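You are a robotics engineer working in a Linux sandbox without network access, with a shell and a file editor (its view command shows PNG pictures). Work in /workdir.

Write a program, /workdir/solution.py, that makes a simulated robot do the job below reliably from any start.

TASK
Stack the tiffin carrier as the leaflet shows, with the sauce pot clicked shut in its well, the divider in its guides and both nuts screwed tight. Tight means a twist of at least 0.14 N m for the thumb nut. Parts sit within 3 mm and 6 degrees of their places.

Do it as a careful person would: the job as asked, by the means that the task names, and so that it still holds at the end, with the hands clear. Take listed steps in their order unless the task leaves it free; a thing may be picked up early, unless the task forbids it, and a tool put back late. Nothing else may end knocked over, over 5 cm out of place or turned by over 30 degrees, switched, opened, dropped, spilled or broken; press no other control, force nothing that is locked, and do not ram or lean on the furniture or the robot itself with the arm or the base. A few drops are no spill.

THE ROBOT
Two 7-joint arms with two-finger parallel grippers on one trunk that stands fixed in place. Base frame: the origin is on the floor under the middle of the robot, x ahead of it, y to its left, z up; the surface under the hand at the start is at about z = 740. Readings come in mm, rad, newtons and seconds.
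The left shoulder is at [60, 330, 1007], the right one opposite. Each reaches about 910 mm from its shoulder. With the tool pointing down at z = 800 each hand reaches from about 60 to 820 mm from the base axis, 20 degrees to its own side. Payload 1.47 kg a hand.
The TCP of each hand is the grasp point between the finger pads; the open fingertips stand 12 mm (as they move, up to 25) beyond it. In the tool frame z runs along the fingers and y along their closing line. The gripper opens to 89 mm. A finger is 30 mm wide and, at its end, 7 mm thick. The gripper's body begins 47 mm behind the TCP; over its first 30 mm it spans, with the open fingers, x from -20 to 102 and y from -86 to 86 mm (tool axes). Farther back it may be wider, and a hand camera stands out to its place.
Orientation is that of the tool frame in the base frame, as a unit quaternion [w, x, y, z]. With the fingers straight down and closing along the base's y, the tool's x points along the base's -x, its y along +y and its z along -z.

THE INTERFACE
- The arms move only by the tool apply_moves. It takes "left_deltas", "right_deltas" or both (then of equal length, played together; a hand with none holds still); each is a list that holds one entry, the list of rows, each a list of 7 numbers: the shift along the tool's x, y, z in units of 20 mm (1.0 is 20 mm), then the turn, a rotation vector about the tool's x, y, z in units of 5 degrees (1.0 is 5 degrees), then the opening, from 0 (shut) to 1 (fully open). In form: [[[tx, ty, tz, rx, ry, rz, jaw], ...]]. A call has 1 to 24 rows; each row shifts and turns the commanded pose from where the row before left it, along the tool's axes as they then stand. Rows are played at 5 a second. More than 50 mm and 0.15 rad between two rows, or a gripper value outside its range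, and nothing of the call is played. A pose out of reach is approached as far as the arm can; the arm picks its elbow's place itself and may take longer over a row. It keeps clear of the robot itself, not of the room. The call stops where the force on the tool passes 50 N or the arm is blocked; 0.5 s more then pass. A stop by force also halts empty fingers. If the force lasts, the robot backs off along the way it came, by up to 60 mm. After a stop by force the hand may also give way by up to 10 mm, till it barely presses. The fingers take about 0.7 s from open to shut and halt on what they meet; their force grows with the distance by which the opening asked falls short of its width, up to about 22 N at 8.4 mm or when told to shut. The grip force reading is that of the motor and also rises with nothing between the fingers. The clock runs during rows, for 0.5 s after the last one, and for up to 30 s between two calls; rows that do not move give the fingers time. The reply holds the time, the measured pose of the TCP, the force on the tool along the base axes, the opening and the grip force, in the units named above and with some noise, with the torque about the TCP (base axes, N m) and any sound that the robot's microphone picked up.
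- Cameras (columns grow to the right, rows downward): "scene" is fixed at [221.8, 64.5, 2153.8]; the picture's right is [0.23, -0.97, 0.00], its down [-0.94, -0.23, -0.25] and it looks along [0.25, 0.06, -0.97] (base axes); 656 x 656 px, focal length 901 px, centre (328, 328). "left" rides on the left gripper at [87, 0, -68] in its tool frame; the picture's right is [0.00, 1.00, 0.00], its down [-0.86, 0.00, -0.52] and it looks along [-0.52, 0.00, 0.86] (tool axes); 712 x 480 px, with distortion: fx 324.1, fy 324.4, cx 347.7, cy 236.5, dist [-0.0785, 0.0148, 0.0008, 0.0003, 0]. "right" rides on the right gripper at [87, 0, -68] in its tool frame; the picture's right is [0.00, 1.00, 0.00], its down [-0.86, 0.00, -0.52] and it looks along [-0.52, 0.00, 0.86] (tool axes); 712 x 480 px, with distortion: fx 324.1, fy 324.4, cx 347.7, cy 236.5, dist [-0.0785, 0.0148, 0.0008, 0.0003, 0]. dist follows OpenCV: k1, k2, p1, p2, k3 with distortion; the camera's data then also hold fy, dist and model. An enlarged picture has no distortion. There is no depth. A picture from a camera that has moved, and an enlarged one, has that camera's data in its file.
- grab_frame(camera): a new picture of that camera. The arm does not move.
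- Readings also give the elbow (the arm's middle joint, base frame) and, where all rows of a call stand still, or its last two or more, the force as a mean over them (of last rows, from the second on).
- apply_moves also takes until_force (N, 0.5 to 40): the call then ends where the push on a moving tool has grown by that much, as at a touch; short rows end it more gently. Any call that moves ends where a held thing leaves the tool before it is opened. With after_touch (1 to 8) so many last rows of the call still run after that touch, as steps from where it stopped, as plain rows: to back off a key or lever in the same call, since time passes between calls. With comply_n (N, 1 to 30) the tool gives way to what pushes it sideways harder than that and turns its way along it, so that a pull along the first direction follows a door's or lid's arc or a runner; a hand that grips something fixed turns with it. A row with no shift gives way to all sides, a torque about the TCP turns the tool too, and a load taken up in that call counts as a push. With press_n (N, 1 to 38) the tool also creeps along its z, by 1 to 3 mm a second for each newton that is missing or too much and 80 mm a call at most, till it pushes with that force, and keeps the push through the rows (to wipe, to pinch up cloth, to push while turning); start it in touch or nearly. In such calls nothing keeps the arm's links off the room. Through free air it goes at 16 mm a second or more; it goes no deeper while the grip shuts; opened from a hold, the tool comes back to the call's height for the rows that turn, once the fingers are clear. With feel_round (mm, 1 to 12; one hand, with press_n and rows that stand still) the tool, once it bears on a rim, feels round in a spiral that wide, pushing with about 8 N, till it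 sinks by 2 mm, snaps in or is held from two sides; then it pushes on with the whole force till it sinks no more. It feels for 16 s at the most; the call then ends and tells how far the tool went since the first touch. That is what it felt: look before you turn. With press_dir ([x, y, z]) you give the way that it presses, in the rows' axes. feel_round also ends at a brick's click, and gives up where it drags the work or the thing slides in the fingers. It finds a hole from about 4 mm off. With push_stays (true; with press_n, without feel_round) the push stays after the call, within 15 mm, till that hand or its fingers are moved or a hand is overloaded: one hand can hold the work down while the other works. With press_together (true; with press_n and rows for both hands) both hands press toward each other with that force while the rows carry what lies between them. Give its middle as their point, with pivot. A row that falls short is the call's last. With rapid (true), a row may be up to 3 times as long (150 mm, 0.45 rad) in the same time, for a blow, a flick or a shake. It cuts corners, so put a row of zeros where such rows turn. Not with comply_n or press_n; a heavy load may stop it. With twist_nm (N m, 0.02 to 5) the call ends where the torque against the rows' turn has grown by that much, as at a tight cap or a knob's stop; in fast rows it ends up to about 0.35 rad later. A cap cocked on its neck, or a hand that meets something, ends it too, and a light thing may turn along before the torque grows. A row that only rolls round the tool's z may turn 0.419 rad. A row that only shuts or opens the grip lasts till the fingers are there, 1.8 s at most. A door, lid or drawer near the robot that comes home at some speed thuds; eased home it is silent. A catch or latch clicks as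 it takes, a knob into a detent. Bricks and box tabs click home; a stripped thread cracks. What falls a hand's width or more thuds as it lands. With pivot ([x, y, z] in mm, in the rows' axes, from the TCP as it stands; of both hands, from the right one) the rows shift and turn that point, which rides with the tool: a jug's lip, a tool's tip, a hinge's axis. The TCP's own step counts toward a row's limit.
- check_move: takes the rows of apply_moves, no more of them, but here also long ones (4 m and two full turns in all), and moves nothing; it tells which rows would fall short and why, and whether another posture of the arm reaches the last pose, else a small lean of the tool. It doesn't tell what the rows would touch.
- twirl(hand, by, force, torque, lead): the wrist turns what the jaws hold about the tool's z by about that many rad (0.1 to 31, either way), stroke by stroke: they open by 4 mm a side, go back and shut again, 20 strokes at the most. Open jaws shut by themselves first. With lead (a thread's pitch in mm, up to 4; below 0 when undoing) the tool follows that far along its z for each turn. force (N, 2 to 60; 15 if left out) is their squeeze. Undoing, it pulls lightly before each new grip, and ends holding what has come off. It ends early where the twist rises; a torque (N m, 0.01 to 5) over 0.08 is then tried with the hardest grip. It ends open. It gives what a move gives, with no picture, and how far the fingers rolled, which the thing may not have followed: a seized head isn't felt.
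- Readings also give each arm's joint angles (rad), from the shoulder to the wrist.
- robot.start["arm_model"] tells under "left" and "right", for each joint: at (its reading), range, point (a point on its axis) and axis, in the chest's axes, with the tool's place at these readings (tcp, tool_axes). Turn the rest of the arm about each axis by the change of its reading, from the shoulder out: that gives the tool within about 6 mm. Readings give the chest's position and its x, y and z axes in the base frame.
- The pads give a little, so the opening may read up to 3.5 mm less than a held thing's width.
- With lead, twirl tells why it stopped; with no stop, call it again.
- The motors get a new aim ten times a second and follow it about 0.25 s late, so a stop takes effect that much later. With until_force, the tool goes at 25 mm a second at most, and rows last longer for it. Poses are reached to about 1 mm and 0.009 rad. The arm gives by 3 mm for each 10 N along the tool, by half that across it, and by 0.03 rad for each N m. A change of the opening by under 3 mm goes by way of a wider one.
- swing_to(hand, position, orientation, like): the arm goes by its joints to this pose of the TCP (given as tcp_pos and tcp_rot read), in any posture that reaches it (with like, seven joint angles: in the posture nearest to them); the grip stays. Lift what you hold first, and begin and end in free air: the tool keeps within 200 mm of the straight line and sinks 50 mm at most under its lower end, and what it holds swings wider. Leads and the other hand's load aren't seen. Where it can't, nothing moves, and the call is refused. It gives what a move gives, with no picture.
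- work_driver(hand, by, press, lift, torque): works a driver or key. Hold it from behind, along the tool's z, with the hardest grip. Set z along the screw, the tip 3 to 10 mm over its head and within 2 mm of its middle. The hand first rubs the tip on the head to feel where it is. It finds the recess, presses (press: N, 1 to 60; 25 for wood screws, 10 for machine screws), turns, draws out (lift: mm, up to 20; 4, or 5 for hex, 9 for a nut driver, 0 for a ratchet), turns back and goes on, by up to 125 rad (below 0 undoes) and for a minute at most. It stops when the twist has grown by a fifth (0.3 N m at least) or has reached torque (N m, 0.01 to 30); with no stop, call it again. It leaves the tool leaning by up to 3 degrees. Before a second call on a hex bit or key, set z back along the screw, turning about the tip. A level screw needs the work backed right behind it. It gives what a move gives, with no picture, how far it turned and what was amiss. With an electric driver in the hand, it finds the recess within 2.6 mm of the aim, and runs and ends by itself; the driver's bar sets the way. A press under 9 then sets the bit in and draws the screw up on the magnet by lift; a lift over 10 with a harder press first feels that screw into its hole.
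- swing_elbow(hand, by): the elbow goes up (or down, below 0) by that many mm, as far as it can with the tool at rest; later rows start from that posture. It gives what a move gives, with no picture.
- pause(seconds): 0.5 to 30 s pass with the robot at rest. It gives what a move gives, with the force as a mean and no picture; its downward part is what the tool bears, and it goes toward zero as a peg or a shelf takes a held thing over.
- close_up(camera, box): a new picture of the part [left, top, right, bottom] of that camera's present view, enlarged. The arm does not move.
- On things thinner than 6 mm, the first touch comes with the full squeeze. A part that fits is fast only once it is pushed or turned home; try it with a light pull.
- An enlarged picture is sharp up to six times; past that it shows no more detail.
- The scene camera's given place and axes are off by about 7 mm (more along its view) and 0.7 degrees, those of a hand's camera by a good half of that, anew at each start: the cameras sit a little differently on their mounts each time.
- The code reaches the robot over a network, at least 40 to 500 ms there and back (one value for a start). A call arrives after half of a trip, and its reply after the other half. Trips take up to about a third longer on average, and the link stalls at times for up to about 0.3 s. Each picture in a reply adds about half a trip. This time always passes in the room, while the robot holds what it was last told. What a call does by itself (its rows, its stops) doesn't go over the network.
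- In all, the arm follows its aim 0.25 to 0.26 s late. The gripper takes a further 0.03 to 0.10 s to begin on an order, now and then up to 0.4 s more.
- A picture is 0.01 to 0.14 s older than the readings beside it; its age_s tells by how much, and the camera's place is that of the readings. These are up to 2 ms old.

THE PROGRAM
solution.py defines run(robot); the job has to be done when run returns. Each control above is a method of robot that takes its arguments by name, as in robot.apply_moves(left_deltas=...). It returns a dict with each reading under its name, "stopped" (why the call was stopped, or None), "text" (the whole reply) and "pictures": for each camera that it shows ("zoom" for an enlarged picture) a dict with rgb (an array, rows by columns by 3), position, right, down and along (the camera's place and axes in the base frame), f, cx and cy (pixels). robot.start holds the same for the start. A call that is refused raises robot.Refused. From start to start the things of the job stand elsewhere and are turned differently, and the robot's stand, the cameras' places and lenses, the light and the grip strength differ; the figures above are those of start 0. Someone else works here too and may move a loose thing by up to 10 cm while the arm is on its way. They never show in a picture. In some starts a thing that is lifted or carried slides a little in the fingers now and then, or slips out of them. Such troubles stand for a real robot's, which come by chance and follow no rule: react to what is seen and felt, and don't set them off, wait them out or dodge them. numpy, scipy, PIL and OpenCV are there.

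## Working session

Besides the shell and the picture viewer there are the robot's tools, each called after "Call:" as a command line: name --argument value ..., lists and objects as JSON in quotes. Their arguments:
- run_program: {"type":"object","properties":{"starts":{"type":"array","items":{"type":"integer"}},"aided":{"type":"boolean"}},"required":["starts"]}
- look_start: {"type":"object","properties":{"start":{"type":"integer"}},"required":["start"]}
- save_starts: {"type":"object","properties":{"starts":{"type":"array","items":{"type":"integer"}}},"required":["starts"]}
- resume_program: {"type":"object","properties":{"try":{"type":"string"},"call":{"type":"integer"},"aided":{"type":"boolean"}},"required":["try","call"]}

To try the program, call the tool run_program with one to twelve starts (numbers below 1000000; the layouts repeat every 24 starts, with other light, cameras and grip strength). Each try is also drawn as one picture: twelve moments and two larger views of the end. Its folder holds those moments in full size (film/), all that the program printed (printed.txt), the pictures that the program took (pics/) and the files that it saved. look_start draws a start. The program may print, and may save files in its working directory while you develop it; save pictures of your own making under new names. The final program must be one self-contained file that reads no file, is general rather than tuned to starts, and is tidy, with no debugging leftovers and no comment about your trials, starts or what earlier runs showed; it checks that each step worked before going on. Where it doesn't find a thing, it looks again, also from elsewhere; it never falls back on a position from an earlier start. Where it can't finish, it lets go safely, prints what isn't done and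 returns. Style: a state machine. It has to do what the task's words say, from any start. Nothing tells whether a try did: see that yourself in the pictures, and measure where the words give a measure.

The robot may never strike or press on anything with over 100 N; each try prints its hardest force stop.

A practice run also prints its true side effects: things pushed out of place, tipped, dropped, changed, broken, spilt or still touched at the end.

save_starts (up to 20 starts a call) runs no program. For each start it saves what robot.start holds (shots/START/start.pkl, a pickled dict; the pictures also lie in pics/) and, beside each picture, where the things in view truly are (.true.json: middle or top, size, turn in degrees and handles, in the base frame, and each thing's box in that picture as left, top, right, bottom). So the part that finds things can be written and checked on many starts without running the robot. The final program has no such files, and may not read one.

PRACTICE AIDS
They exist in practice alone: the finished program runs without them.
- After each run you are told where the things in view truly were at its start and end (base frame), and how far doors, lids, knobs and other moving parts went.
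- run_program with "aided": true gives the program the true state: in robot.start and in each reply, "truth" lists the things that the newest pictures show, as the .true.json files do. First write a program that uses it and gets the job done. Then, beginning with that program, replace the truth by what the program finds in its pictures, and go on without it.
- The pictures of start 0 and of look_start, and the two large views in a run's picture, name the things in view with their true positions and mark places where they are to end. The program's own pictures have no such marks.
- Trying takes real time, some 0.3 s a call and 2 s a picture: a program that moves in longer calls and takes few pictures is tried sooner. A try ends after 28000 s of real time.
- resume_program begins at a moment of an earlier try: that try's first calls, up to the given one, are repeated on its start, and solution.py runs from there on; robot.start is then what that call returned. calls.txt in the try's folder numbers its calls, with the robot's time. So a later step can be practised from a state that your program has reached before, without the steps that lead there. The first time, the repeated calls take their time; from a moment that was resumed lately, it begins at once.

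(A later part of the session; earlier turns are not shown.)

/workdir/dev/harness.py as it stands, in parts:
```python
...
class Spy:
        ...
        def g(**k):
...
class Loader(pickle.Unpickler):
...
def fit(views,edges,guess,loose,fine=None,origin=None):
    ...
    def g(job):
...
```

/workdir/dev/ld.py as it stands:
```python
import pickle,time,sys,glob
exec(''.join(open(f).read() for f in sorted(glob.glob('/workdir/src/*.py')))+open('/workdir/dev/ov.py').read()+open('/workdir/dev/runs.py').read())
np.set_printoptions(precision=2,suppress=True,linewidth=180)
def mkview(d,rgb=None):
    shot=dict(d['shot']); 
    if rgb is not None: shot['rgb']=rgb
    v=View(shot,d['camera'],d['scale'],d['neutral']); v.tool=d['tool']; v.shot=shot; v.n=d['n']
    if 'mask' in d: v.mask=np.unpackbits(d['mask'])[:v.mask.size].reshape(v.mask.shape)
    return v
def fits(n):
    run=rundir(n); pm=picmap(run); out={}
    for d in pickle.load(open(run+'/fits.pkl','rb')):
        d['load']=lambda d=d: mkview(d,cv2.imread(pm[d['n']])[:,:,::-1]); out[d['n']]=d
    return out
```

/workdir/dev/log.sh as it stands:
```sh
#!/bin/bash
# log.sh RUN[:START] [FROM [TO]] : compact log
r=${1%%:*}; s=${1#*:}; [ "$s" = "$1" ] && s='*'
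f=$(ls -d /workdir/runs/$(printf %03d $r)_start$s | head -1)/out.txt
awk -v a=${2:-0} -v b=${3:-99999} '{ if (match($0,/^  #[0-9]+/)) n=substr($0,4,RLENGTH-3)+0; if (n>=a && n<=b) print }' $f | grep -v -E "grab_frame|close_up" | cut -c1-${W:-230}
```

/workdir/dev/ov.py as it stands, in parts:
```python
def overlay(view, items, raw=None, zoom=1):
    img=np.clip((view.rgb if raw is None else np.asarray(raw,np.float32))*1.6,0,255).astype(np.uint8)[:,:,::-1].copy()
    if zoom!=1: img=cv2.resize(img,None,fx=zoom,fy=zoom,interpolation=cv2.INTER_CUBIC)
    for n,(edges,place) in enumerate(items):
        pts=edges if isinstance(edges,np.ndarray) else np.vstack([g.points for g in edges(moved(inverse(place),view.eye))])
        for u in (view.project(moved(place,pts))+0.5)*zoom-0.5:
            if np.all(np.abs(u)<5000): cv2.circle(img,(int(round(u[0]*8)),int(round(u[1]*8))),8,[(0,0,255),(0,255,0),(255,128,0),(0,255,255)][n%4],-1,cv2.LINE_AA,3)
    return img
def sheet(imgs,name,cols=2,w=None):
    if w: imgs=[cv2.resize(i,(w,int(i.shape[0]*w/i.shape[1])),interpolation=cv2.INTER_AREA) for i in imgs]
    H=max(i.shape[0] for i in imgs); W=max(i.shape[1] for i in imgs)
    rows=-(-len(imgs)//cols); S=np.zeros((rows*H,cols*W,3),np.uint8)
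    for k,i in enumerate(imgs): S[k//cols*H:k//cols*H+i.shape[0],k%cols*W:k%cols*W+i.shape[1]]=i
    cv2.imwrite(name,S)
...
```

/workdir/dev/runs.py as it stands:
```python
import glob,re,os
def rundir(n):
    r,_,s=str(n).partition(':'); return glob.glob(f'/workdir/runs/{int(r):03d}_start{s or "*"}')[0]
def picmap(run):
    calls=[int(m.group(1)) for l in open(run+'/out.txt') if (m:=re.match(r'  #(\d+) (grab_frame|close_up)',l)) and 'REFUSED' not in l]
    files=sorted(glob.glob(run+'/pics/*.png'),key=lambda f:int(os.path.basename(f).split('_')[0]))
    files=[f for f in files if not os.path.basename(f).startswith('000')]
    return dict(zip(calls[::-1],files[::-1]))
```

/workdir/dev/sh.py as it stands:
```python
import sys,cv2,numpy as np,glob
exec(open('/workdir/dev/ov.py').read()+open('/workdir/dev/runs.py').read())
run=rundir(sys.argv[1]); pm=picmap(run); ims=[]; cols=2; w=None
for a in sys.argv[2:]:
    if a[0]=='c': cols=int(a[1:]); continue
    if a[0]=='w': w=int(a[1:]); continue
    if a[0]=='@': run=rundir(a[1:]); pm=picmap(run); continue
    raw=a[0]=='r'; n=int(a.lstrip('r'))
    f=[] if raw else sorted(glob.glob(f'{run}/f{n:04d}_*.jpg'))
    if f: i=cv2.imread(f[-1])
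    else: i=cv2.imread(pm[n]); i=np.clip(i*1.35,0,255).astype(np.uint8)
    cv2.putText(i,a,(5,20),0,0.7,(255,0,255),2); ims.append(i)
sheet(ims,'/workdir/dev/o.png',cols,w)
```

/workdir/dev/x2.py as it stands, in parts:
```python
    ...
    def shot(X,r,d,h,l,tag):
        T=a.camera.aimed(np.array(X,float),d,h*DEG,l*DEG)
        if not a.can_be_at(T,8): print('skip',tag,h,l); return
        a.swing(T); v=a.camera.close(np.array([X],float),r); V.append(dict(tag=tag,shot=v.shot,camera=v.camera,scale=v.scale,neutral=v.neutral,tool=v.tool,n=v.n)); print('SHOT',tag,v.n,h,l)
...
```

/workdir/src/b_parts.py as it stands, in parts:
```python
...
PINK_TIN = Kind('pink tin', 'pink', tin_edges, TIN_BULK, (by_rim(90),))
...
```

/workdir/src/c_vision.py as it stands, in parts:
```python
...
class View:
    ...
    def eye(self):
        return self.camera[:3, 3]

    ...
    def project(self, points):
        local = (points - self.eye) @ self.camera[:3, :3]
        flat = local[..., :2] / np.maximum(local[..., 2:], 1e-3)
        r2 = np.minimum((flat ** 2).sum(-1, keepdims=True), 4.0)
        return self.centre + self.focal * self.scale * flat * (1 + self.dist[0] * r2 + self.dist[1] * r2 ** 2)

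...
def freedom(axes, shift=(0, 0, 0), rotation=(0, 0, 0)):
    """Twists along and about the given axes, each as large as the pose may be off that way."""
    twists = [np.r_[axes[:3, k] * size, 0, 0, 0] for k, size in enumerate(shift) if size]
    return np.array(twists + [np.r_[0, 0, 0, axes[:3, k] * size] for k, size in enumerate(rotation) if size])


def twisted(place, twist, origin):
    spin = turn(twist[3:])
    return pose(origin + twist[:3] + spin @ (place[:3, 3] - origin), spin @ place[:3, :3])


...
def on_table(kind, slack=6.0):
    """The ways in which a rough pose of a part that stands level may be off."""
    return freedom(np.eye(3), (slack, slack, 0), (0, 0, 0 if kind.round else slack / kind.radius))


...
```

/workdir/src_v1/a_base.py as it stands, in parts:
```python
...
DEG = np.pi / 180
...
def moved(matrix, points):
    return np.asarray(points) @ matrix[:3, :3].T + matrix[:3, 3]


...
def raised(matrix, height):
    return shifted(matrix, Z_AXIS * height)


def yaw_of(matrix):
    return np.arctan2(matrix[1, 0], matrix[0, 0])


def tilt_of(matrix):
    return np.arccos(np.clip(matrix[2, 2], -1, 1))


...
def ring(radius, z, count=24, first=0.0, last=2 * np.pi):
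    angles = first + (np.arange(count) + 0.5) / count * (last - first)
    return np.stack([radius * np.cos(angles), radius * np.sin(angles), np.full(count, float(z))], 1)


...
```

```bash
cd /workdir; W=200 dev/log.sh 12:12 315 345; W=200 dev/log.sh 12:12 392 440 | grep -v "pause"; python3 dev/sh.py 12:12 275 297 325 336 395 409 c2 w600
```

```text
  #315 473s apply4 l [515.0, -77.0, 813.6] w4.8 F[-1.0, 0.0, -1.6] M[0.0, 0.07, -0.01]  
== state_align step 5 call 315 real 877
  #316 476s apply9 l [512.7, -77.3, 1024.8] w4.8 F[0.9, -0.5, -1.5] M[-0.04, 0.08, 0.02]  
  #317 478s swing l [676.9, 136.4, 1024.7] w4.8 F[-0.1, -0.3, -0.6] M[-0.03, 0.07, 0.0]  
  #318 479s apply2 l [683.4, 133.2, 988.9] w4.8 F[1.3, 0.6, -0.9] M[-0.02, 0.09, -0.03]  
  #319 480s pause l [682.9, 133.3, 987.1] w4.8 F[-0.08, 0.07, -1.67] M[-0.04, 0.08, 0.03]  
 FIT read_hold tin_edges #320 at [735.39 144.26 937.08] yaw 102.1 tilt 0.5 moved [-0.31 -0.19 -0.39] [0.47 0.11 0.02] agree 0.95
 FIT state_align posts #321 at [618.38 120.95 740.  ] yaw 102.1 tilt 0.0 moved [ 0.35 -0.53  0.  ] [0.   0.   0.02] agree 0.88
  #322 484s apply5 l [565.4, 109.0, 988.0] w4.8 F[0.4, -0.4, -1.4] M[0.0, 0.09, -0.03]  
== state_insert step 5 call 322 real 903
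  #323 485s apply4 l [565.7, 109.2, 945.2] w4.8 F[0.4, -0.1, -1.5] M[0.02, 0.06, 0.0]  
  #324 486s pause l [565.7, 109.2, 945.4] w4.8 F[0.05, 0.13, -1.59] M[0.0, 0.06, -0.01]  
 FIT read_hold tin_edges #325 at [618.38 120.05 895.45] yaw 102.2 tilt 0.4 moved [-0.28 -0.17 -0.45] [0.48 0.11 0.16] agree 0.96
  #326 489s apply2 l [565.5, 110.2, 940.3] w4.8 F[0.1, -0.2, -1.4] M[0.0, 0.11, 0.0]  
  #327 492s apply10 l [566.1, 109.9, 930.6] w4.8 F[0.3, -0.2, -1.8] M[-0.02, 0.07, -0.01] {'until_force': 3} 
entry False -5.386173852956745 49.113826147043255
  #328 494s apply11 l [565.7, 110.4, 888.3] w4.8 F[-0.3, 0.5, -1.4] M[-0.04, 0.06, 0.0] {'until_force': 8, 'comply_n': 2} 
slide False 7.140700036013641
  #329 498s apply15 l [565.5, 109.8, 880.9] w4.8 F[0.1, 0.0, -0.1] M[0.02, 0.03, 0.01] {'until_force': 4.0} stopped in row 11: TOUCH 
  #330 499s pause l [565.1, 110.4, 881.3] w4.8 F[0.49, -0.74, -0.34] M[-0.04, 0.0, -0.06]  
seated at True 0.18727189583955806 snaps 0
  #332 500s apply2 l [565.1, 110.4, 881.2] w12.9 F[-0.27, -0.2, 0.1] M[-0.02, -0.05, -0.03]  
  #333 502s apply4 l [564.7, 112.0, 926.4] w12.9 F[0.0, -0.1, 0.1] M[-0.01, 0.05, 0.03]  
== state_check step 5 call 333 real 960
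  #334 503s apply2 l [564.9, 113.7, 951.4] w12.9 F[-0.3, 0.5, -0.1] M[0.0, -0.02, 0.0]  
  #335 504s pause l [564.8, 113.5, 951.0] w12.9 F[-0.14, -0.18, 0.06] M[-0.04, -0.03, 0.04]  
 FIT state_check tin_edges #336 at [621.86 121.91 827.46] yaw 101.7 tilt 0.4 moved [ 3.47  0.96 -4.54] [-0.1   0.43 -0.44] agree 0.60
== state_find_part step 6 call 336 real 966
  #337 506s apply3 l [566.3, 114.1, 1023.7] w12.9 F[-0.3, 0.7, -0.2] M[0.05, -0.03, 0.0]  
  #338 508s swing l [688.2, -34.2, 1025.1] w12.9 F[0.2, 0.5, 0.6] M[-0.03, -0.02, -0.01]  
  #339 509s apply1 l [687.1, -34.2, 1017.9] w12.9 F[0.5, -0.3, -0.3] M[0.0, 0.0, 0.04]  
  #340 510s pause l [687.2, -34.3, 1018.4] w12.9 F[0.13, -0.17, 0.33] M[-0.01, 0.0, 0.03]  
 SPOT #341 lid: [713. -52.]
 FIT measure lid_edges #342 at [713.24 -52.8  740.  ] yaw 90.0 tilt 0.0 moved [ 0.24 -0.8   0.  ] [0. 0. 0.] agree 1.00
  #343 513s apply1 l [687.0, -33.6, 1025.7] w12.9 F[0.1, 0.7, 0.0] M[0.02, -0.03, 0.0]  
  #344 515s swing l [552.8, -36.7, 1024.7] w12.9 F[0.0, 0.4, -1.0] M[-0.02, -0.03, 0.02]  
  #345 516s apply1 l [553.2, -38.3, 1018.7] w12.9 F[0.2, -0.1, 0.0] M[0.01, -0.02, 0.0]  
  #392 592s apply3 l [569.5, 4.0, 972.7] w33.9 F[-0.1, -0.6, -1.4] M[0.01, -0.05, 0.0]  
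 FIT read_hold lid_edges #394 at [570.08   4.19 937.46] yaw -167.9 tilt 0.5 moved [ 0.02 -0.02 -0.03] [-0.05 -0.01 -0.  ] agree 0.87
 FIT state_align tin_edges #395 at [618.74 123.36 827.46] yaw 102.9 tilt 0.4 moved [-3.11  1.45  0.  ] [-0.01 -0.    1.26] agree 0.55
  #396 596s apply6 l [617.8, 121.9, 973.4] w33.9 F[-0.6, 0.0, -1.1] M[0.02, -0.01, 0.02]  
== state_insert step 6 call 396 real 1111
  #397 598s apply5 l [617.4, 123.4, 920.3] w33.9 F[0.3, -0.8, -1.0] M[0.03, 0.03, 0.02]  
 FIT read_hold lid_edges #399 at [617.93 123.39 885.02] yaw -167.0 tilt 0.6 moved [ 0.14 -0.03  0.03] [-0.1  -0.13 -0.  ] agree 0.82
  #400 601s apply2 l [617.5, 123.3, 916.5] w33.9 F[-0.3, -0.2, -0.6] M[-0.01, 0.02, 0.02]  
  #401 604s apply10 l [617.6, 124.1, 908.1] w33.9 F[0.4, 0.7, -0.4] M[-0.03, -0.06, 0.03] {'until_force': 3} 
entry False -3.6003558742836503 -0.6003558742836503
  #402 606s apply7 l [617.6, 124.0, 907.6] w33.9 F[-1.1, 0.1, 0.8] M[0.01, -0.03, 0.02] {'until_force': 4.0} stopped in row 5: TOUCH 
seated at True -1.1013882656820897 snaps 0
  #405 609s apply2 l [617.6, 124.1, 907.6] w42.0 F[-0.2, -0.08, -0.06] M[0.0, 0.0, -0.02]  
  #406 610s apply4 l [616.5, 124.6, 952.9] w42.0 F[0.2, 0.5, 1.0] M[-0.02, 0.03, 0.0]  
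== state_check step 6 call 406 real 1153
  #407 611s apply2 l [615.6, 125.2, 979.0] w42.0 F[-0.5, 0.2, -0.6] M[0.03, -0.03, -0.02]  
 FIT state_check lid_edges #409 at [618.3  123.99 872.55] yaw -167.1 tilt 0.4 moved [-0.44  0.63 -1.45] [-0.44  0.1  -0.  ] agree 0.89
== state_find_part step 7 call 409 real 1158
  #410 614s apply2 l [617.5, 125.6, 1025.6] w42.0 F[-0.4, 0.7, 0.6] M[0.0, -0.05, -0.02]  
  #411 616s swing l [766.0, -99.5, 1025.0] w42.0 F[-0.7, -0.2, 0.1] M[0.02, 0.02, 0.01]  
  #412 618s apply2 l [766.1, -99.7, 984.5] w42.0 F[-0.4, 0.5, 0.5] M[0.0, 0.01, -0.02]  
 SPOT #414 handle: [ 879. -174.]
 FIT measure handle_edges #415 at [ 877.44 -173.17  740.  ] yaw 142.5 tilt 0.0 moved [-1.79  0.69  0.  ] [ 0.    0.   -0.61] agree 0.93
  #416 621s apply2 l [766.7, -99.5, 1025.6] w42.0 F[-0.6, -0.1, -0.1] M[0.0, -0.03, -0.02]  
  #417 623s swing l [552.6, -37.6, 1024.9] w42.0 F[0.6, -0.3, 0.3] M[0.03, -0.01, 0.0]  
  #418 624s apply1 l [552.8, -36.5, 1018.0] w42.0 F[0.6, 0.5, -0.5] M[-0.01, -0.01, 0.0]  
== state_pick step 7 call 420 real 1180
 PICK right lean 50 skew 0 at [ 872.07 -180.18  781.76] heading 53 gap 19.7 relay [580. -60.]
  #421 627s apply1 l [553.1, -35.8, 1025.3] w42.0 F[-0.2, 0.0, 0.6] M[0.01, 0.02, -0.02]  
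  #422 630s swing l [330.4, 260.1, 1060.4] w42.0 F[0.0, -0.1, -0.6] M[0.01, 0.0, -0.02]  
  #423 631s apply2 r [270.2, -479.9, 1060.0] w86.0 F[0.02, -0.04, 0.02] M[0.04, -0.03, -0.02]  
  #424 634s swing r [846.4, -213.1, 1025.2] w86.0 F[1.1, 0.2, 0.6] M[-0.01, -0.01, -0.01]  
  #425 637s apply9 r [846.4, -217.7, 814.6] w86.0 F[0.6, 0.1, -0.7] M[0.04, 0.0, 0.0]  
 FIT measure handle_edges #427 at [ 877.27 -172.15  740.  ] yaw 142.4 tilt 0.0 moved [-0.17  1.03  0.  ] [ 0.    0.   -0.13] agree 0.80
  #428 640s apply2 r [855.3, -199.5, 805.3] w86.0 F[-0.2, -0.6, -0.1] M[0.01, 0.0, 0.0]  
  #429 642s apply8 r [872.1, -176.4, 783.6] w86.0 F[0.4, 1.2, 0.7] M[0.0, 0.0, 0.01] {'until_force': 6} 
  #430 644s apply2 r [872.0, -176.5, 783.2] w70.9 F[0.2, -0.15, -0.03] M[-0.01, -0.03, -0.01]  
!! TROUBLE state_pick the fingers closed to 70.9 mm on the handle
PICK: the fingers closed to 70.9 mm on the handle
== state_recover step 7 call 430 real 1210
  #432 647s apply2 r [872.0, -176.5, 783.2] w78.3 F[-0.1, -0.2, 0.11] M[0.01, -0.02, 0.02]  
  #433 650s apply10 r [859.6, -179.4, 1023.4] w78.3 F[-0.1, -0.8, 0.0] M[0.04, -0.02, 0.0]  
== state_find_carrier step 7 call 433 real 1219
  #434 650s apply1 r [860.1, -178.4, 1025.8] w78.3 F[0.7, -0.1, -0.3] M[0.02, 0.02, 0.04]  
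  #435 653s swing r [564.8, -330.0, 1043.6] w78.3 F[0.6, 0.1, -0.4] M[0.01, -0.01, 0.03]  
  #436 655s swing r [269.5, -480.0, 1060.1] w78.3 F[-0.3, -0.2, -0.6] M[0.03, -0.02, -0.05]  
  #437 658s swing l [585.7, 134.8, 1025.4] w42.0 F[-0.5, 0.6, 0.7] M[0.04, 0.01, 0.0]  
  #438 659s apply1 l [586.1, 135.4, 1018.0] w42.0 F[-0.1, -0.3, -0.7] M[0.01, -0.01, 0.01]  
```

View /workdir/dev/o.png

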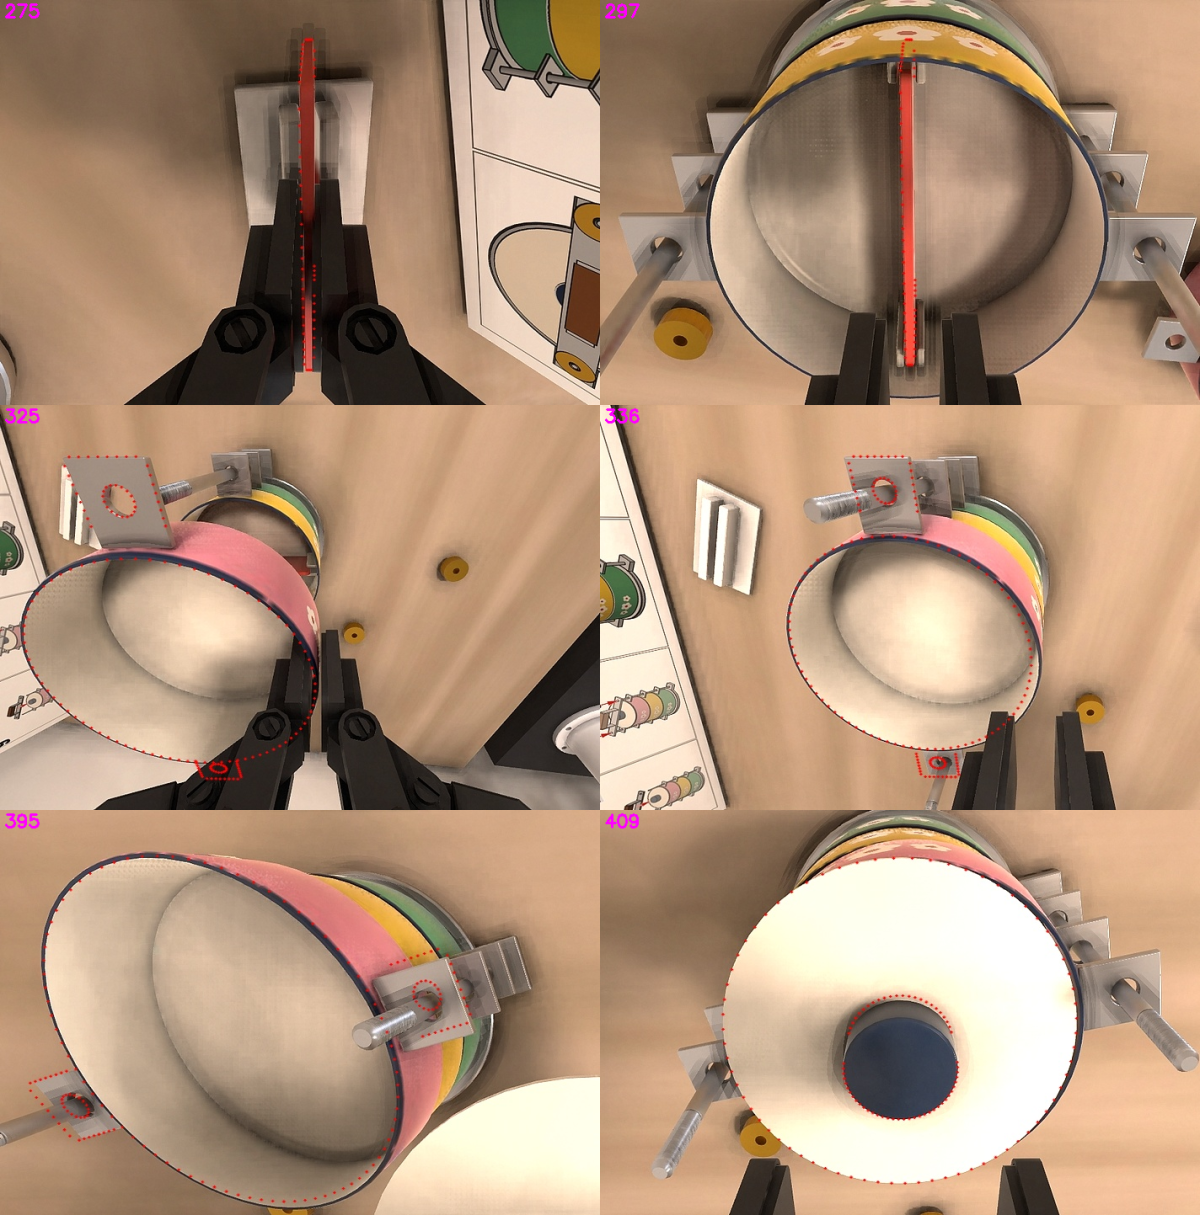

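```bash
cd /workdir; for s in 15 11; do n=$(grep -m1 -n "TROUBLE" runs/012_start$s/out.txt | cut -d: -f1); sed -n "$((n-24)),${n}p" runs/012_start$s/out.txt | grep -v -E "close_up|grab" | cut -c1-190; echo; done; dev/log.sh 12:2 0 32 | grep -E "SPOT.*green|FIT|TROUB"|cut -c1-150; dev/log.sh 12:0 95 125 | grep -E "SPOT|FIT|TROUB|swing"|cut -c1-150;  dev/log.sh 12:5 14 22|cut -c1-150
```

```text
 FIT read_hold stopper_edges #214 at [435.96 208.44 738.86] yaw -0.0 tilt 2.5 moved [-1.3  -0.44 -1.14] [-1.05  2.25 -0.01] agree 0.98
  #215 313s apply4 l [437.6, 209.6, 796.9] w36.2 F[0.6, 0.4, -0.2] M[0.03, 0.02, 0.02]  
== state_align step 2 call 215 real 516
  #216 317s apply10 l [437.6, 208.7, 1025.2] w35.3 F[0.2, -0.3, -0.1] M[0.03, 0.0, 0.04]  
  #217 319s swing l [628.5, 163.5, 1025.0] w35.3 F[0.4, -0.3, 0.6] M[-0.03, -0.01, -0.05]  
  #218 320s apply3 l [627.5, 164.2, 968.4] w35.3 F[0.1, -0.2, -0.3] M[-0.02, 0.0, 0.0]  
  #219 322s pause l [627.6, 164.4, 968.5] w35.3 F[0.17, -0.26, -0.09] M[-0.03, 0.01, -0.01]  
 FIT read_hold stopper_edges #220 at [625.61 162.72 935.73] yaw 13.6 tilt 3.3 moved [0.33 0.16 0.36] [-0.37  0.37 -0.  ] agree 0.97
 FIT state_align pot_edges #221 at [626.61 162.37 751.29] yaw 73.7 tilt 0.4 moved [-0.35 -0.27  0.  ] [0. 0. 0.] agree 0.97
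  #222 323s apply1 l [627.7, 164.6, 969.5] w35.3 F[0.2, 0.5, -1.4] M[-0.02, 0.01, -0.04]  
== state_insert step 2 call 222 real 536
  #223 326s apply12 l [626.9, 162.9, 817.5] w35.3 F[-0.5, 0.1, -0.4] M[-0.02, 0.02, 0.04]  
  #224 328s pause l [626.8, 162.9, 817.8] w35.3 F[-0.17, 0.02, -0.17] M[0.01, 0.04, 0.01]  
 FIT read_hold stopper_edges #225 at [624.58 161.1  784.82] yaw 13.6 tilt 3.2 moved [0.1  0.04 0.15] [-0.23  0.33 -0.  ] agree 1.00
  #226 329s apply2 l [627.3, 162.6, 814.0] w35.3 F[0.3, -0.6, 0.9] M[-0.01, 0.02, -0.02]  
  #227 332s apply10 l [627.4, 162.8, 804.1] w35.3 F[0.9, -0.5, 0.1] M[0.02, 0.02, -0.01] {'until_force': 3} 
entry False -4.896799665957519 1.4032003340424808
  #228 334s apply10 l [628.5, 162.3, 802.4] w35.3 F[-2.8, 1.2, 10.8] M[0.12, 0.17, -0.01] {'until_force': 12.0} heard: snap
  #229 335s pause l [629.0, 162.2, 802.4] w35.3 F[-1.3, 0.4, 11.51] M[0.07, 0.09, 0.0]  
seated at False -0.29787858237853015 snaps 1
!! TROUBLE state_insert the stopper did not go down to its seat

 FIT read_hold stopper_edges #203 at [599.88 280.04 739.28] yaw 90.0 tilt 2.2 moved [-0.92 -0.01 -0.72] [ 2.25 -0.06 -0.01] agree 0.98
  #204 277s apply4 l [599.8, 280.2, 796.2] w35.9 F[-0.5, -0.1, -0.8] M[0.03, 0.0, -0.01]  
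== state_align step 2 call 204 real 491
  #205 280s apply10 l [600.5, 280.0, 1024.5] w35.9 F[0.3, 0.1, 0.4] M[0.02, 0.0, -0.02]  
  #206 282s swing l [652.5, 138.9, 1024.7] w35.9 F[0.5, 0.1, 0.4] M[0.06, -0.02, 0.03]  
  #207 283s apply3 l [654.0, 137.8, 970.4] w35.9 F[-0.8, 0.1, 0.2] M[-0.02, 0.02, -0.03]  
  #208 284s pause l [654.6, 139.4, 970.5] w35.9 F[0.12, -0.17, -0.12] M[0.01, -0.03, 0.0]  
 FIT read_hold stopper_edges #209 at [654.91 138.97 938.82] yaw 64.5 tilt 2.3 moved [ 0.17 -0.09  0.13] [0.2  0.07 0.  ] agree 0.95
 FIT state_align pot_edges #210 at [653.41 139.39 752.06] yaw 154.7 tilt 0.0 moved [-0.27  0.36  0.  ] [0. 0. 0.] agree 0.96
  #211 285s apply1 l [653.2, 140.7, 970.3] w35.9 F[0.8, 0.5, -0.4] M[0.03, -0.01, -0.02]  
== state_insert step 2 call 211 real 508
  #212 288s apply12 l [652.8, 141.0, 816.3] w35.9 F[-0.5, 0.2, 0.0] M[-0.02, 0.02, 0.01]  
  #213 289s pause l [652.8, 140.8, 816.5] w35.9 F[-0.26, 0.11, -0.06] M[0.03, -0.02, 0.01]  
 FIT read_hold stopper_edges #214 at [652.8  140.45 784.53] yaw 64.5 tilt 2.4 moved [-0.15 -0.01 -0.15] [ 0.33 -0.03 -0.01] agree 0.97
  #215 290s apply2 l [652.1, 140.5, 812.2] w35.9 F[-0.7, 0.3, 0.2] M[-0.06, -0.02, 0.0]  
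  #216 293s apply10 l [652.3, 140.6, 803.4] w35.9 F[0.8, -0.4, 0.5] M[-0.02, 0.0, 0.0] {'until_force': 3} 
entry False -4.695726422592133 1.6042735774078665
  #217 295s apply10 l [653.4, 140.5, 801.8] w35.9 F[-1.3, -0.1, 11.0] M[0.0, 0.07, 0.0] {'until_force': 12.0} heard: snap
  #218 296s pause l [653.5, 140.5, 801.8] w35.9 F[-1.29, 0.11, 11.49] M[0.04, 0.06, 0.03]  
seated at False 0.012580483310671298 snaps 1
!! TROUBLE state_insert the stopper did not go down to its seat

 SPOT #8 green tin: 
 SPOT #11 green tin: 
 SPOT #14 green tin: 
 FIT measure frame_edges #19 at [609.21 162.56 740.  ] yaw 108.0 tilt 0.0 moved [1.21 1.06 0.  ] [ 0.    0.   -0.02] agree 0.59
 FIT measure frame_edges #19 at [608.81 162.74 739.53] yaw 107.9 tilt 0.5 moved [-0.4   0.18 -0.47] [ 0.44 -0.26 -0.09] agree 0.88
 SPOT #24 green tin: 
 SPOT #29 green tin: 
  #96 157s swing l [480.3, 394.0, 1025.2] w22.7 F[-0.4, 0.2, -0.6] M[-0.02, -0.01, -0.01]  
 FIT measure tin_edges #99 at [424.94 398.9  740.  ] yaw 82.5 tilt 0.0 moved [-1.66 -4.99  0.  ] [0.   0.   2.32] agree 0.08
!! TROUBLE state_pick the green tin is no longer where it was
  #102 167s swing l [570.6, 188.5, 1025.0] w30.5 F[0.7, -0.1, -0.1] M[0.0, 0.02, 0.0]  
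 SPOT #105 frame: [606. 174.] [792. 356.] [ 539. -144.]
 FIT measure carrier_edges #106 at [605.58 174.51 740.  ] yaw 94.4 tilt 0.0 moved [-0.92  0.51  0.  ] [0.   0.   0.36] agree 0.74
  #108 174s swing l [389.2, 400.2, 1024.5] w30.5 F[-1.3, 0.5, 0.4] M[0.0, -0.01, 0.01]  
 SPOT #111 green tin: 
  #113 179s swing l [583.3, 333.5, 1025.2] w30.5 F[0.0, -0.3, 0.0] M[-0.02, 0.0, -0.02]  
 SPOT #116 green tin: 
  #118 184s swing l [490.0, 82.0, 1025.1] w30.5 F[-0.4, 0.5, -0.3] M[0.0, 0.0, 0.02]  
 SPOT #121 green tin: 
  #123 191s swing l [671.0, -61.5, 1025.3] w30.5 F[0.9, -0.7, 0.3] M[0.02, 0.0, 0.0]  
 SPOT #8 sauce pot: [530. 202.]
 SPOT #11 sauce pot: [532. 207.]
 SPOT #14 sauce pot: 
 SPOT #8 stopper: 
 SPOT #11 stopper: [484.  89.]
 SPOT #14 stopper: [487.  88.]
 SPOT #8 nut: [722.  47.] [762. 226.]
 SPOT #11 nut: [720.  43.] [758. 221.]
 SPOT #14 nut: [722.  42.] [762. 218.]
 SPOT #8 green tin: [398. 334.]
 SPOT #11 green tin: 
 SPOT #14 green tin: 
 SPOT #8 divider: [790. 132.]
 SPOT #11 divider: [789. 133.]
 SPOT #14 divider: 
 SPOT #8 pink tin: [545. -52.]
 SPOT #11 pink tin: [545. -56.]
 SPOT #14 pink tin: 
 SPOT #8 yellow tin: 
 SPOT #11 yellow tin: [700. 352.]
 SPOT #14 yellow tin: 
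 SPOT #8 handle: 
 SPOT #11 handle: 
 SPOT #14 handle: [ 891. -120.]
 SPOT #8 lid: [724. -62.]
 SPOT #11 lid: [723. -60.]
 SPOT #14 lid: [722. -59.]
 SPOT #8 frame: [630. 143.] [374. 335.] [714. 362.] [536. -92.]
 SPOT #11 frame: [628. 137.] [719. 382.] [546. -68.]
 SPOT #14 frame: [530. -54.]
  #15 41s swing l [591.3, 152.9, 1024.5] w88.8 F[0.1, -0.3, -0.3] M[0.0, -0.04, 0.0]  
  #16 42s apply1 l [591.9, 152.7, 1018.2] w88.8 F[-0.8, 0.2, -0.1] M[0.03, -0.02, 0.0]  
  #17 43s pause l [591.9, 152.7, 1018.4] w88.8 F[0.08, 0.13, 0.13] M[0.0, -0.01, 0.02]  
 SPOT #18 frame: [630. 140.] [712. 378.] [536. -76.]
 FIT measure frame_edges #19 at [630.15 138.88 740.  ] yaw 89.9 tilt 0.0 moved [-0.35 -1.12  0.  ] [ 0.    0.   -0.14] agree 0.64
 FIT measure frame_edges #19 at [630.15 140.51 732.62] yaw 89.8 tilt 0.1 moved [ 0.01  1.63 -7.38] [-0.02 -0.12 -0.03] agree 0.78
== state_calibrate step 0 call 19 real 80
  #20 46s apply1 l [592.0, 152.7, 1026.4] w88.8 F[-0.5, 0.2, 0.3] M[-0.02, 0.02, -0.03]  
  #21 48s swing l [538.6, 367.8, 1050.7] w88.8 F[0.0, 0.1, 0.1] M[-0.02, -0.02, -0.01]  
  #22 51s swing l [538.1, 367.3, 1051.1] w88.8 F[-0.2, 1.0, -0.1] M[0.01, -0.05, -0.02]  
```

```bash
cd /workdir; python3 dev/sh.py 12:2 r8 r11 r24 @12:0 r111 c2
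```

```text
(no output)
```

View /workdir/dev/o.png

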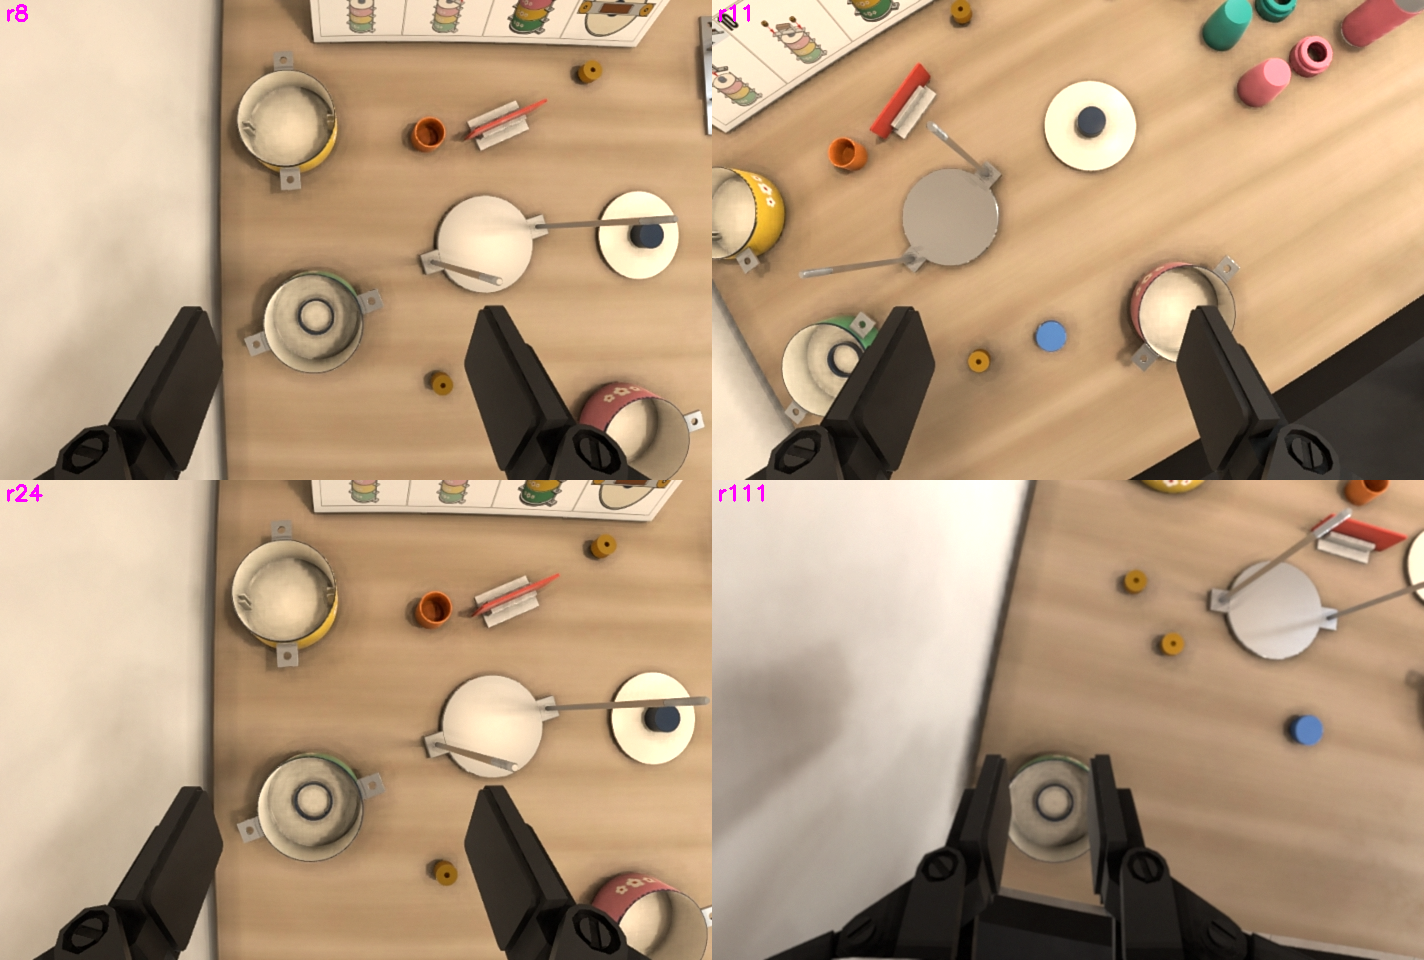

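```bash
cd /workdir; cat > dev/t2.py <<'E'
exec(open('/workdir/dev/ld.py').read())
F=fits('12:12'); d=F[336]; v=d['load'](); g=d['guess']; print(g[:3,3])
for dz in (0,-1,-1.5,-2):
    P,a=fit([v],tin_edges,raised(g,dz),on_table(PINK_TIN,3)); print(dz,P[:3,3],yaw_of(P)/DEG,a)
    Q,b=fit([v],tin_edges,P,freedom(np.eye(3),(1,1,1.5)),d['fine']); print('   ',Q[:3,3],yaw_of(Q)/DEG,tilt_of(Q)/DEG,b)
ims=[overlay(v,[(tin_edges,Q)],v.shot['rgb'])]
for n in (415,427):
    d=F[n]; v=d['load'](); ims.append(overlay(v,[(handle_edges,d['place'])],v.shot['rgb']))
d=F[399]; v=d['load'](); ims.append(overlay(v,[(lid_edges,d['place'])],v.shot['rgb']))
sheet(ims,'/workdir/dev/o.png',2)
E
python3 dev/t2.py
```

```text
[618.38 120.95 832.  ]
0 [618.64 120.74 832.  ] 103.45615501624266 0.5547445255474452
    [619.08 121.07 831.67] 103.61642200948978 0.7583112323769318 0.5661764705882353
-1 [618.72 121.18 831.  ] 103.54993268587475 0.48175182481751827
    [619.02 121.01 831.6 ] 103.6774857054973 0.726631882031213 0.5547445255474452
-1.5 [618.53 120.93 830.5 ] 103.87380666133313 0.5661764705882353
    [619.36 120.62 830.4 ] 103.73396681738913 1.353966084686463 0.6131386861313869
-2 [618.62 121.07 830.  ] 103.92575897508176 0.5693430656934306
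    [619.52 120.48 830.56] 103.57886032643087 1.7385711163442465 0.6131386861313869
```

View /workdir/dev/o.png

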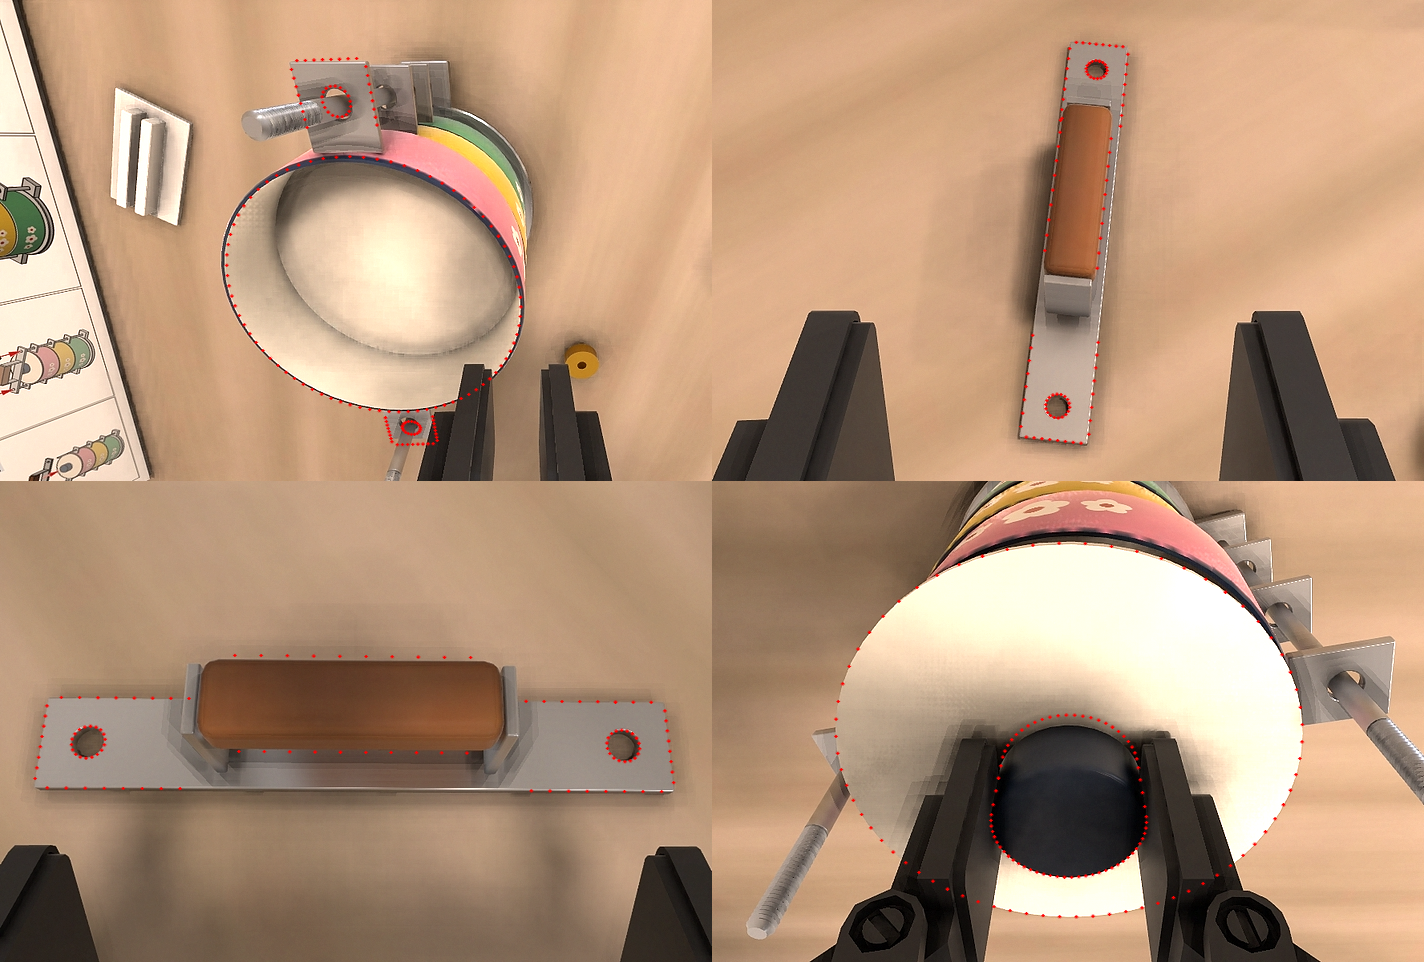

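```bash
cd /workdir; cat > dev/t2.py <<'E'
exec(open('/workdir/dev/ld.py').read())
F=fits('12:12'); d=F[336]; v=d['load'](); g=d['guess']; rng=np.random.default_rng(1); res=[]
for k in range(60):
    G=twisted(g,np.r_[rng.normal(0,1,2),rng.normal(-1,2),rng.normal(0,0.03,2),0],g[:3,3]+[0,0,42])
    Q,b=fit([v],tin_edges,G,freedom(np.eye(3),(2,2,0),(0,0,0.02)),freedom(np.eye(3),(3,3,4),(.05,.05,.05))); res.append((b,Q))
res.sort(key=lambda r:-r[0])
for b,Q in res[:6]: print(Q[:3,3],moved(Q,[0,0,45]),yaw_of(Q)/DEG,Q[:2,2]/DEG,b)
ims=[overlay(v,[(tin_edges,res[0][1])],v.shot['rgb'])]
d=F[395]; v=d['load']();Q,b=fit([v],tin_edges,res[0][1],freedom(np.eye(3),(2,2,0),(0,0,0.02)),freedom(np.eye(3),(3,3,4),(.05,.05,.05)));print(Q[:3,3],Q[:2,2]/DEG,b); ims.append(overlay(v,[(tin_edges,Q)],v.shot['rgb']))
sheet(ims,'/workdir/dev/o.png',2)
E
python3 dev/t2.py
```

```text
[619.73 118.92 831.23] [618.27 122.07 876.1 ] 102.12799478860971 [-1.86  4.01] 0.9
[619.47 118.43 831.76] [618.24 121.76 876.62] 101.99265513578983 [-1.56  4.24] 0.8865248226950354
[619.47 118.44 831.74] [618.24 121.76 876.6 ] 102.01124764098803 [-1.57  4.23] 0.8732394366197183
[619.48 118.43 831.75] [618.25 121.76 876.61] 102.0201557908272 [-1.57  4.25] 0.8591549295774648
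[619.33 118.58 831.64] [618.26 121.78 876.52] 102.08088985132052 [-1.37  4.08] 0.8357142857142857
[618.43 118.6  832.89] [617.91 121.61 877.78] 102.24374051738484 [-0.66  3.83] 0.7985611510791367
[618.9  118.54 831.98] [-1.69  3.94] 0.8719512195121951
```

View /workdir/dev/o.png

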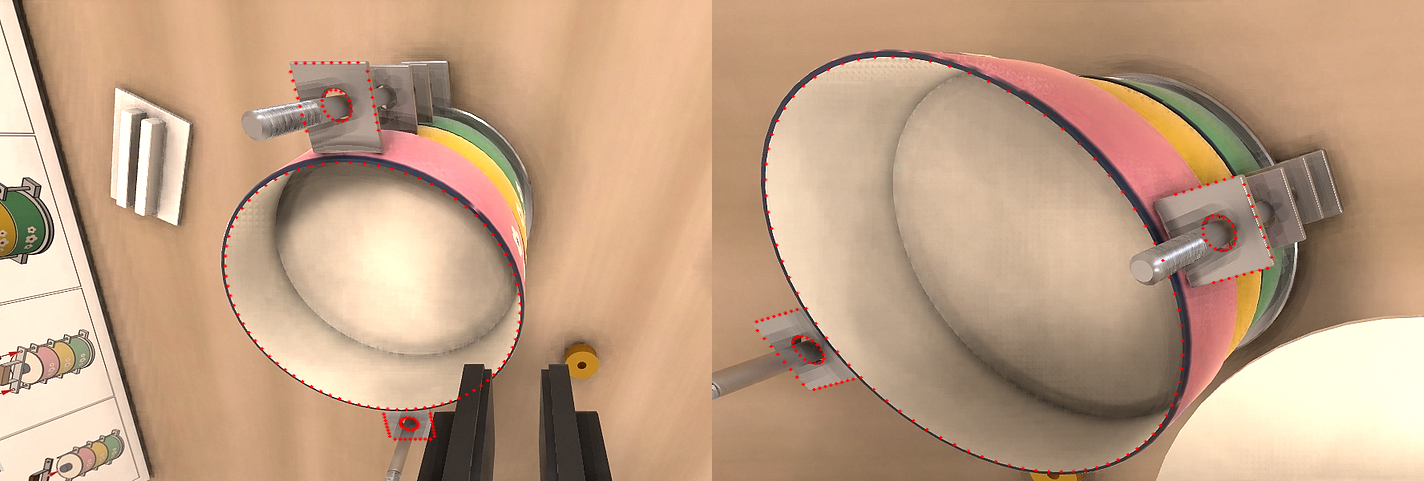

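```bash
cd /workdir; cat > dev/t2.py <<'E'
exec(open('/workdir/dev/ld.py').read())
F=fits('12:12'); ims=[]
for n in (325,308):
    if n not in F: n=min(F,key=lambda k:abs(k-n))
    d=F[n]; v=d['load'](); P=d['place']; print(n,d['who'])
    it=[(ring(r,0,120),P) for r in (50,53,56)]
    im=overlay(v,it,v.shot['rgb']/1.5,2); c=(v.project(moved(P,[0,0,20]))*2).astype(int)
    ims.append(im[max(0,c[1]-330):c[1]+170,max(0,c[0]-380):c[0]+420])
sheet(ims,'/workdir/dev/o.png',2)
E
python3 dev/t2.py; ls runs/012_start12/film; ls pics start0/pics
```

```text
325 read_hold
309 measure
00_0s.png
01_40s.png
02_88s.png
03_113s.png
04_166s.png
05_209s.png
06_291s.png
07_364s.png
08_499s.png
09_617s.png
10_803s.png
11_888s.png
pics:

start0/pics:
000_left.json
000_left.png
000_right.json
000_right.png
000_scene.json
000_scene.png
```

View /workdir/dev/o.png

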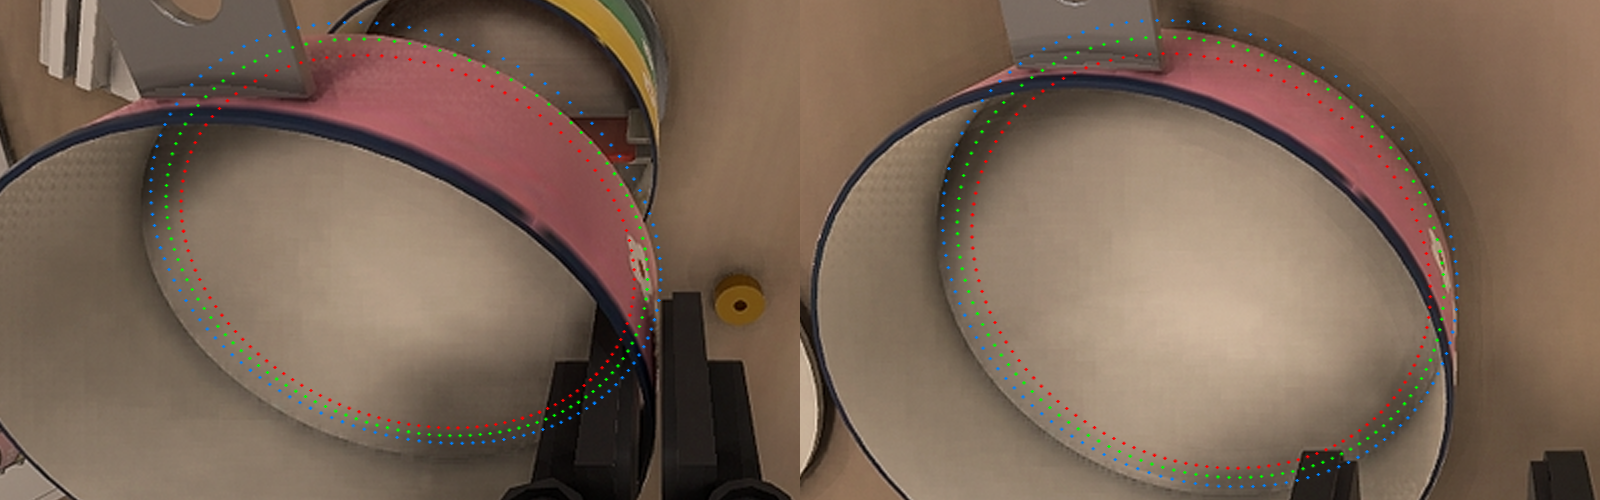

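```bash
cd /workdir; python3 -c "
import cv2
i=cv2.imread('runs/012_start12/film.png'); print(i.shape)
"; python3 dev/sh.py 12:12 r293 r331 r403 r441 c2; grep -E "FIT.*carrier" runs/012_start12/out.txt | cut -c1-150 | head -3;  W=200 dev/log.sh 12:12 286 297
```

```text
(1000, 1280, 3)
 FIT measure carrier_edges #89 at [618.21 121.15 740.  ] yaw 102.1 tilt 0.0 moved [1.21 0.65 0.  ] [0.   0.   0.06] agree 0.75
 FIT measure carrier_edges #441 at [617.85 124.97 740.  ] yaw 101.6 tilt 0.0 moved [-2.15  0.47  0.  ] [0.   0.   1.61] agree 0.83
 FIT measure carrier_edges #472 at [616.58 127.75 740.  ] yaw 102.5 tilt 0.0 moved [-3.42  3.25  0.  ] [0.   0.   2.47] agree 0.74
 FIT read_hold divider_edges #286 at [617.05 121.49 837.21] yaw 11.7 tilt 1.1 moved [-0.1   0.04 -0.99] [-0.   -0.94 -0.06] agree 0.87
  #287 434s apply1 l [620.7, 121.0, 877.1] w2.9 F[0.3, 0.2, 0.3] M[0.0, -0.01, -0.01]  
  #288 436s apply9 l [620.9, 122.5, 869.2] w2.9 F[0.0, 1.2, -0.3] M[0.0, 0.0, -0.01] {'until_force': 3} 
entry False -4.340824901165206 31.659175098834794
  #289 438s apply6 l [620.6, 122.1, 845.4] w2.9 F[0.1, -0.3, 0.2] M[0.01, 0.02, 0.03] {'until_force': 8, 'comply_n': 2} 
slide False 7.864476890330025
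  #290 442s apply16 l [621.1, 122.3, 835.2] w2.9 F[0.1, 0.2, 2.1] M[0.06, -0.06, 0.02] {'until_force': 4.0} stopped in row 15: TOUCH 
  #291 443s pause l [620.0, 121.7, 835.3] w2.9 F[0.22, 0.21, 0.81] M[-0.03, -0.04, -0.02]  
seated at True -2.2293781423092014 snaps 0
  #293 445s apply2 l [620.1, 121.7, 835.3] w10.5 F[0.08, -0.01, 0.18] M[0.0, -0.01, 0.01]  
  #294 446s apply4 l [621.8, 120.6, 878.5] w10.5 F[-0.2, 0.5, 0.2] M[0.02, 0.01, 0.01]  
== state_check step 4 call 294 real 830
  #295 448s apply2 l [621.0, 119.6, 902.5] w10.5 F[1.0, 0.3, -0.7] M[-0.04, 0.0, -0.01]  
  #296 449s pause l [620.8, 119.5, 902.0] w10.5 F[0.18, -0.45, 0.14] M[0.02, 0.03, -0.01]  
 FIT state_check divider_edges #297 at [619.28 121.52 792.73] yaw 11.5 tilt 2.0 moved [ 1.42  0.2  -1.27] [ 0.17 -1.98 -0.08] agree 0.88
== state_find_part step 5 call 297 real 836Traceback (most recent call last):
  File "/workdir/dev/sh.py", line 11, in <module>
    else: i=cv2.imread(pm[n]); i=np.clip(i*1.35,0,255).astype(np.uint8)
                       ~~^^^
KeyError: 293
```

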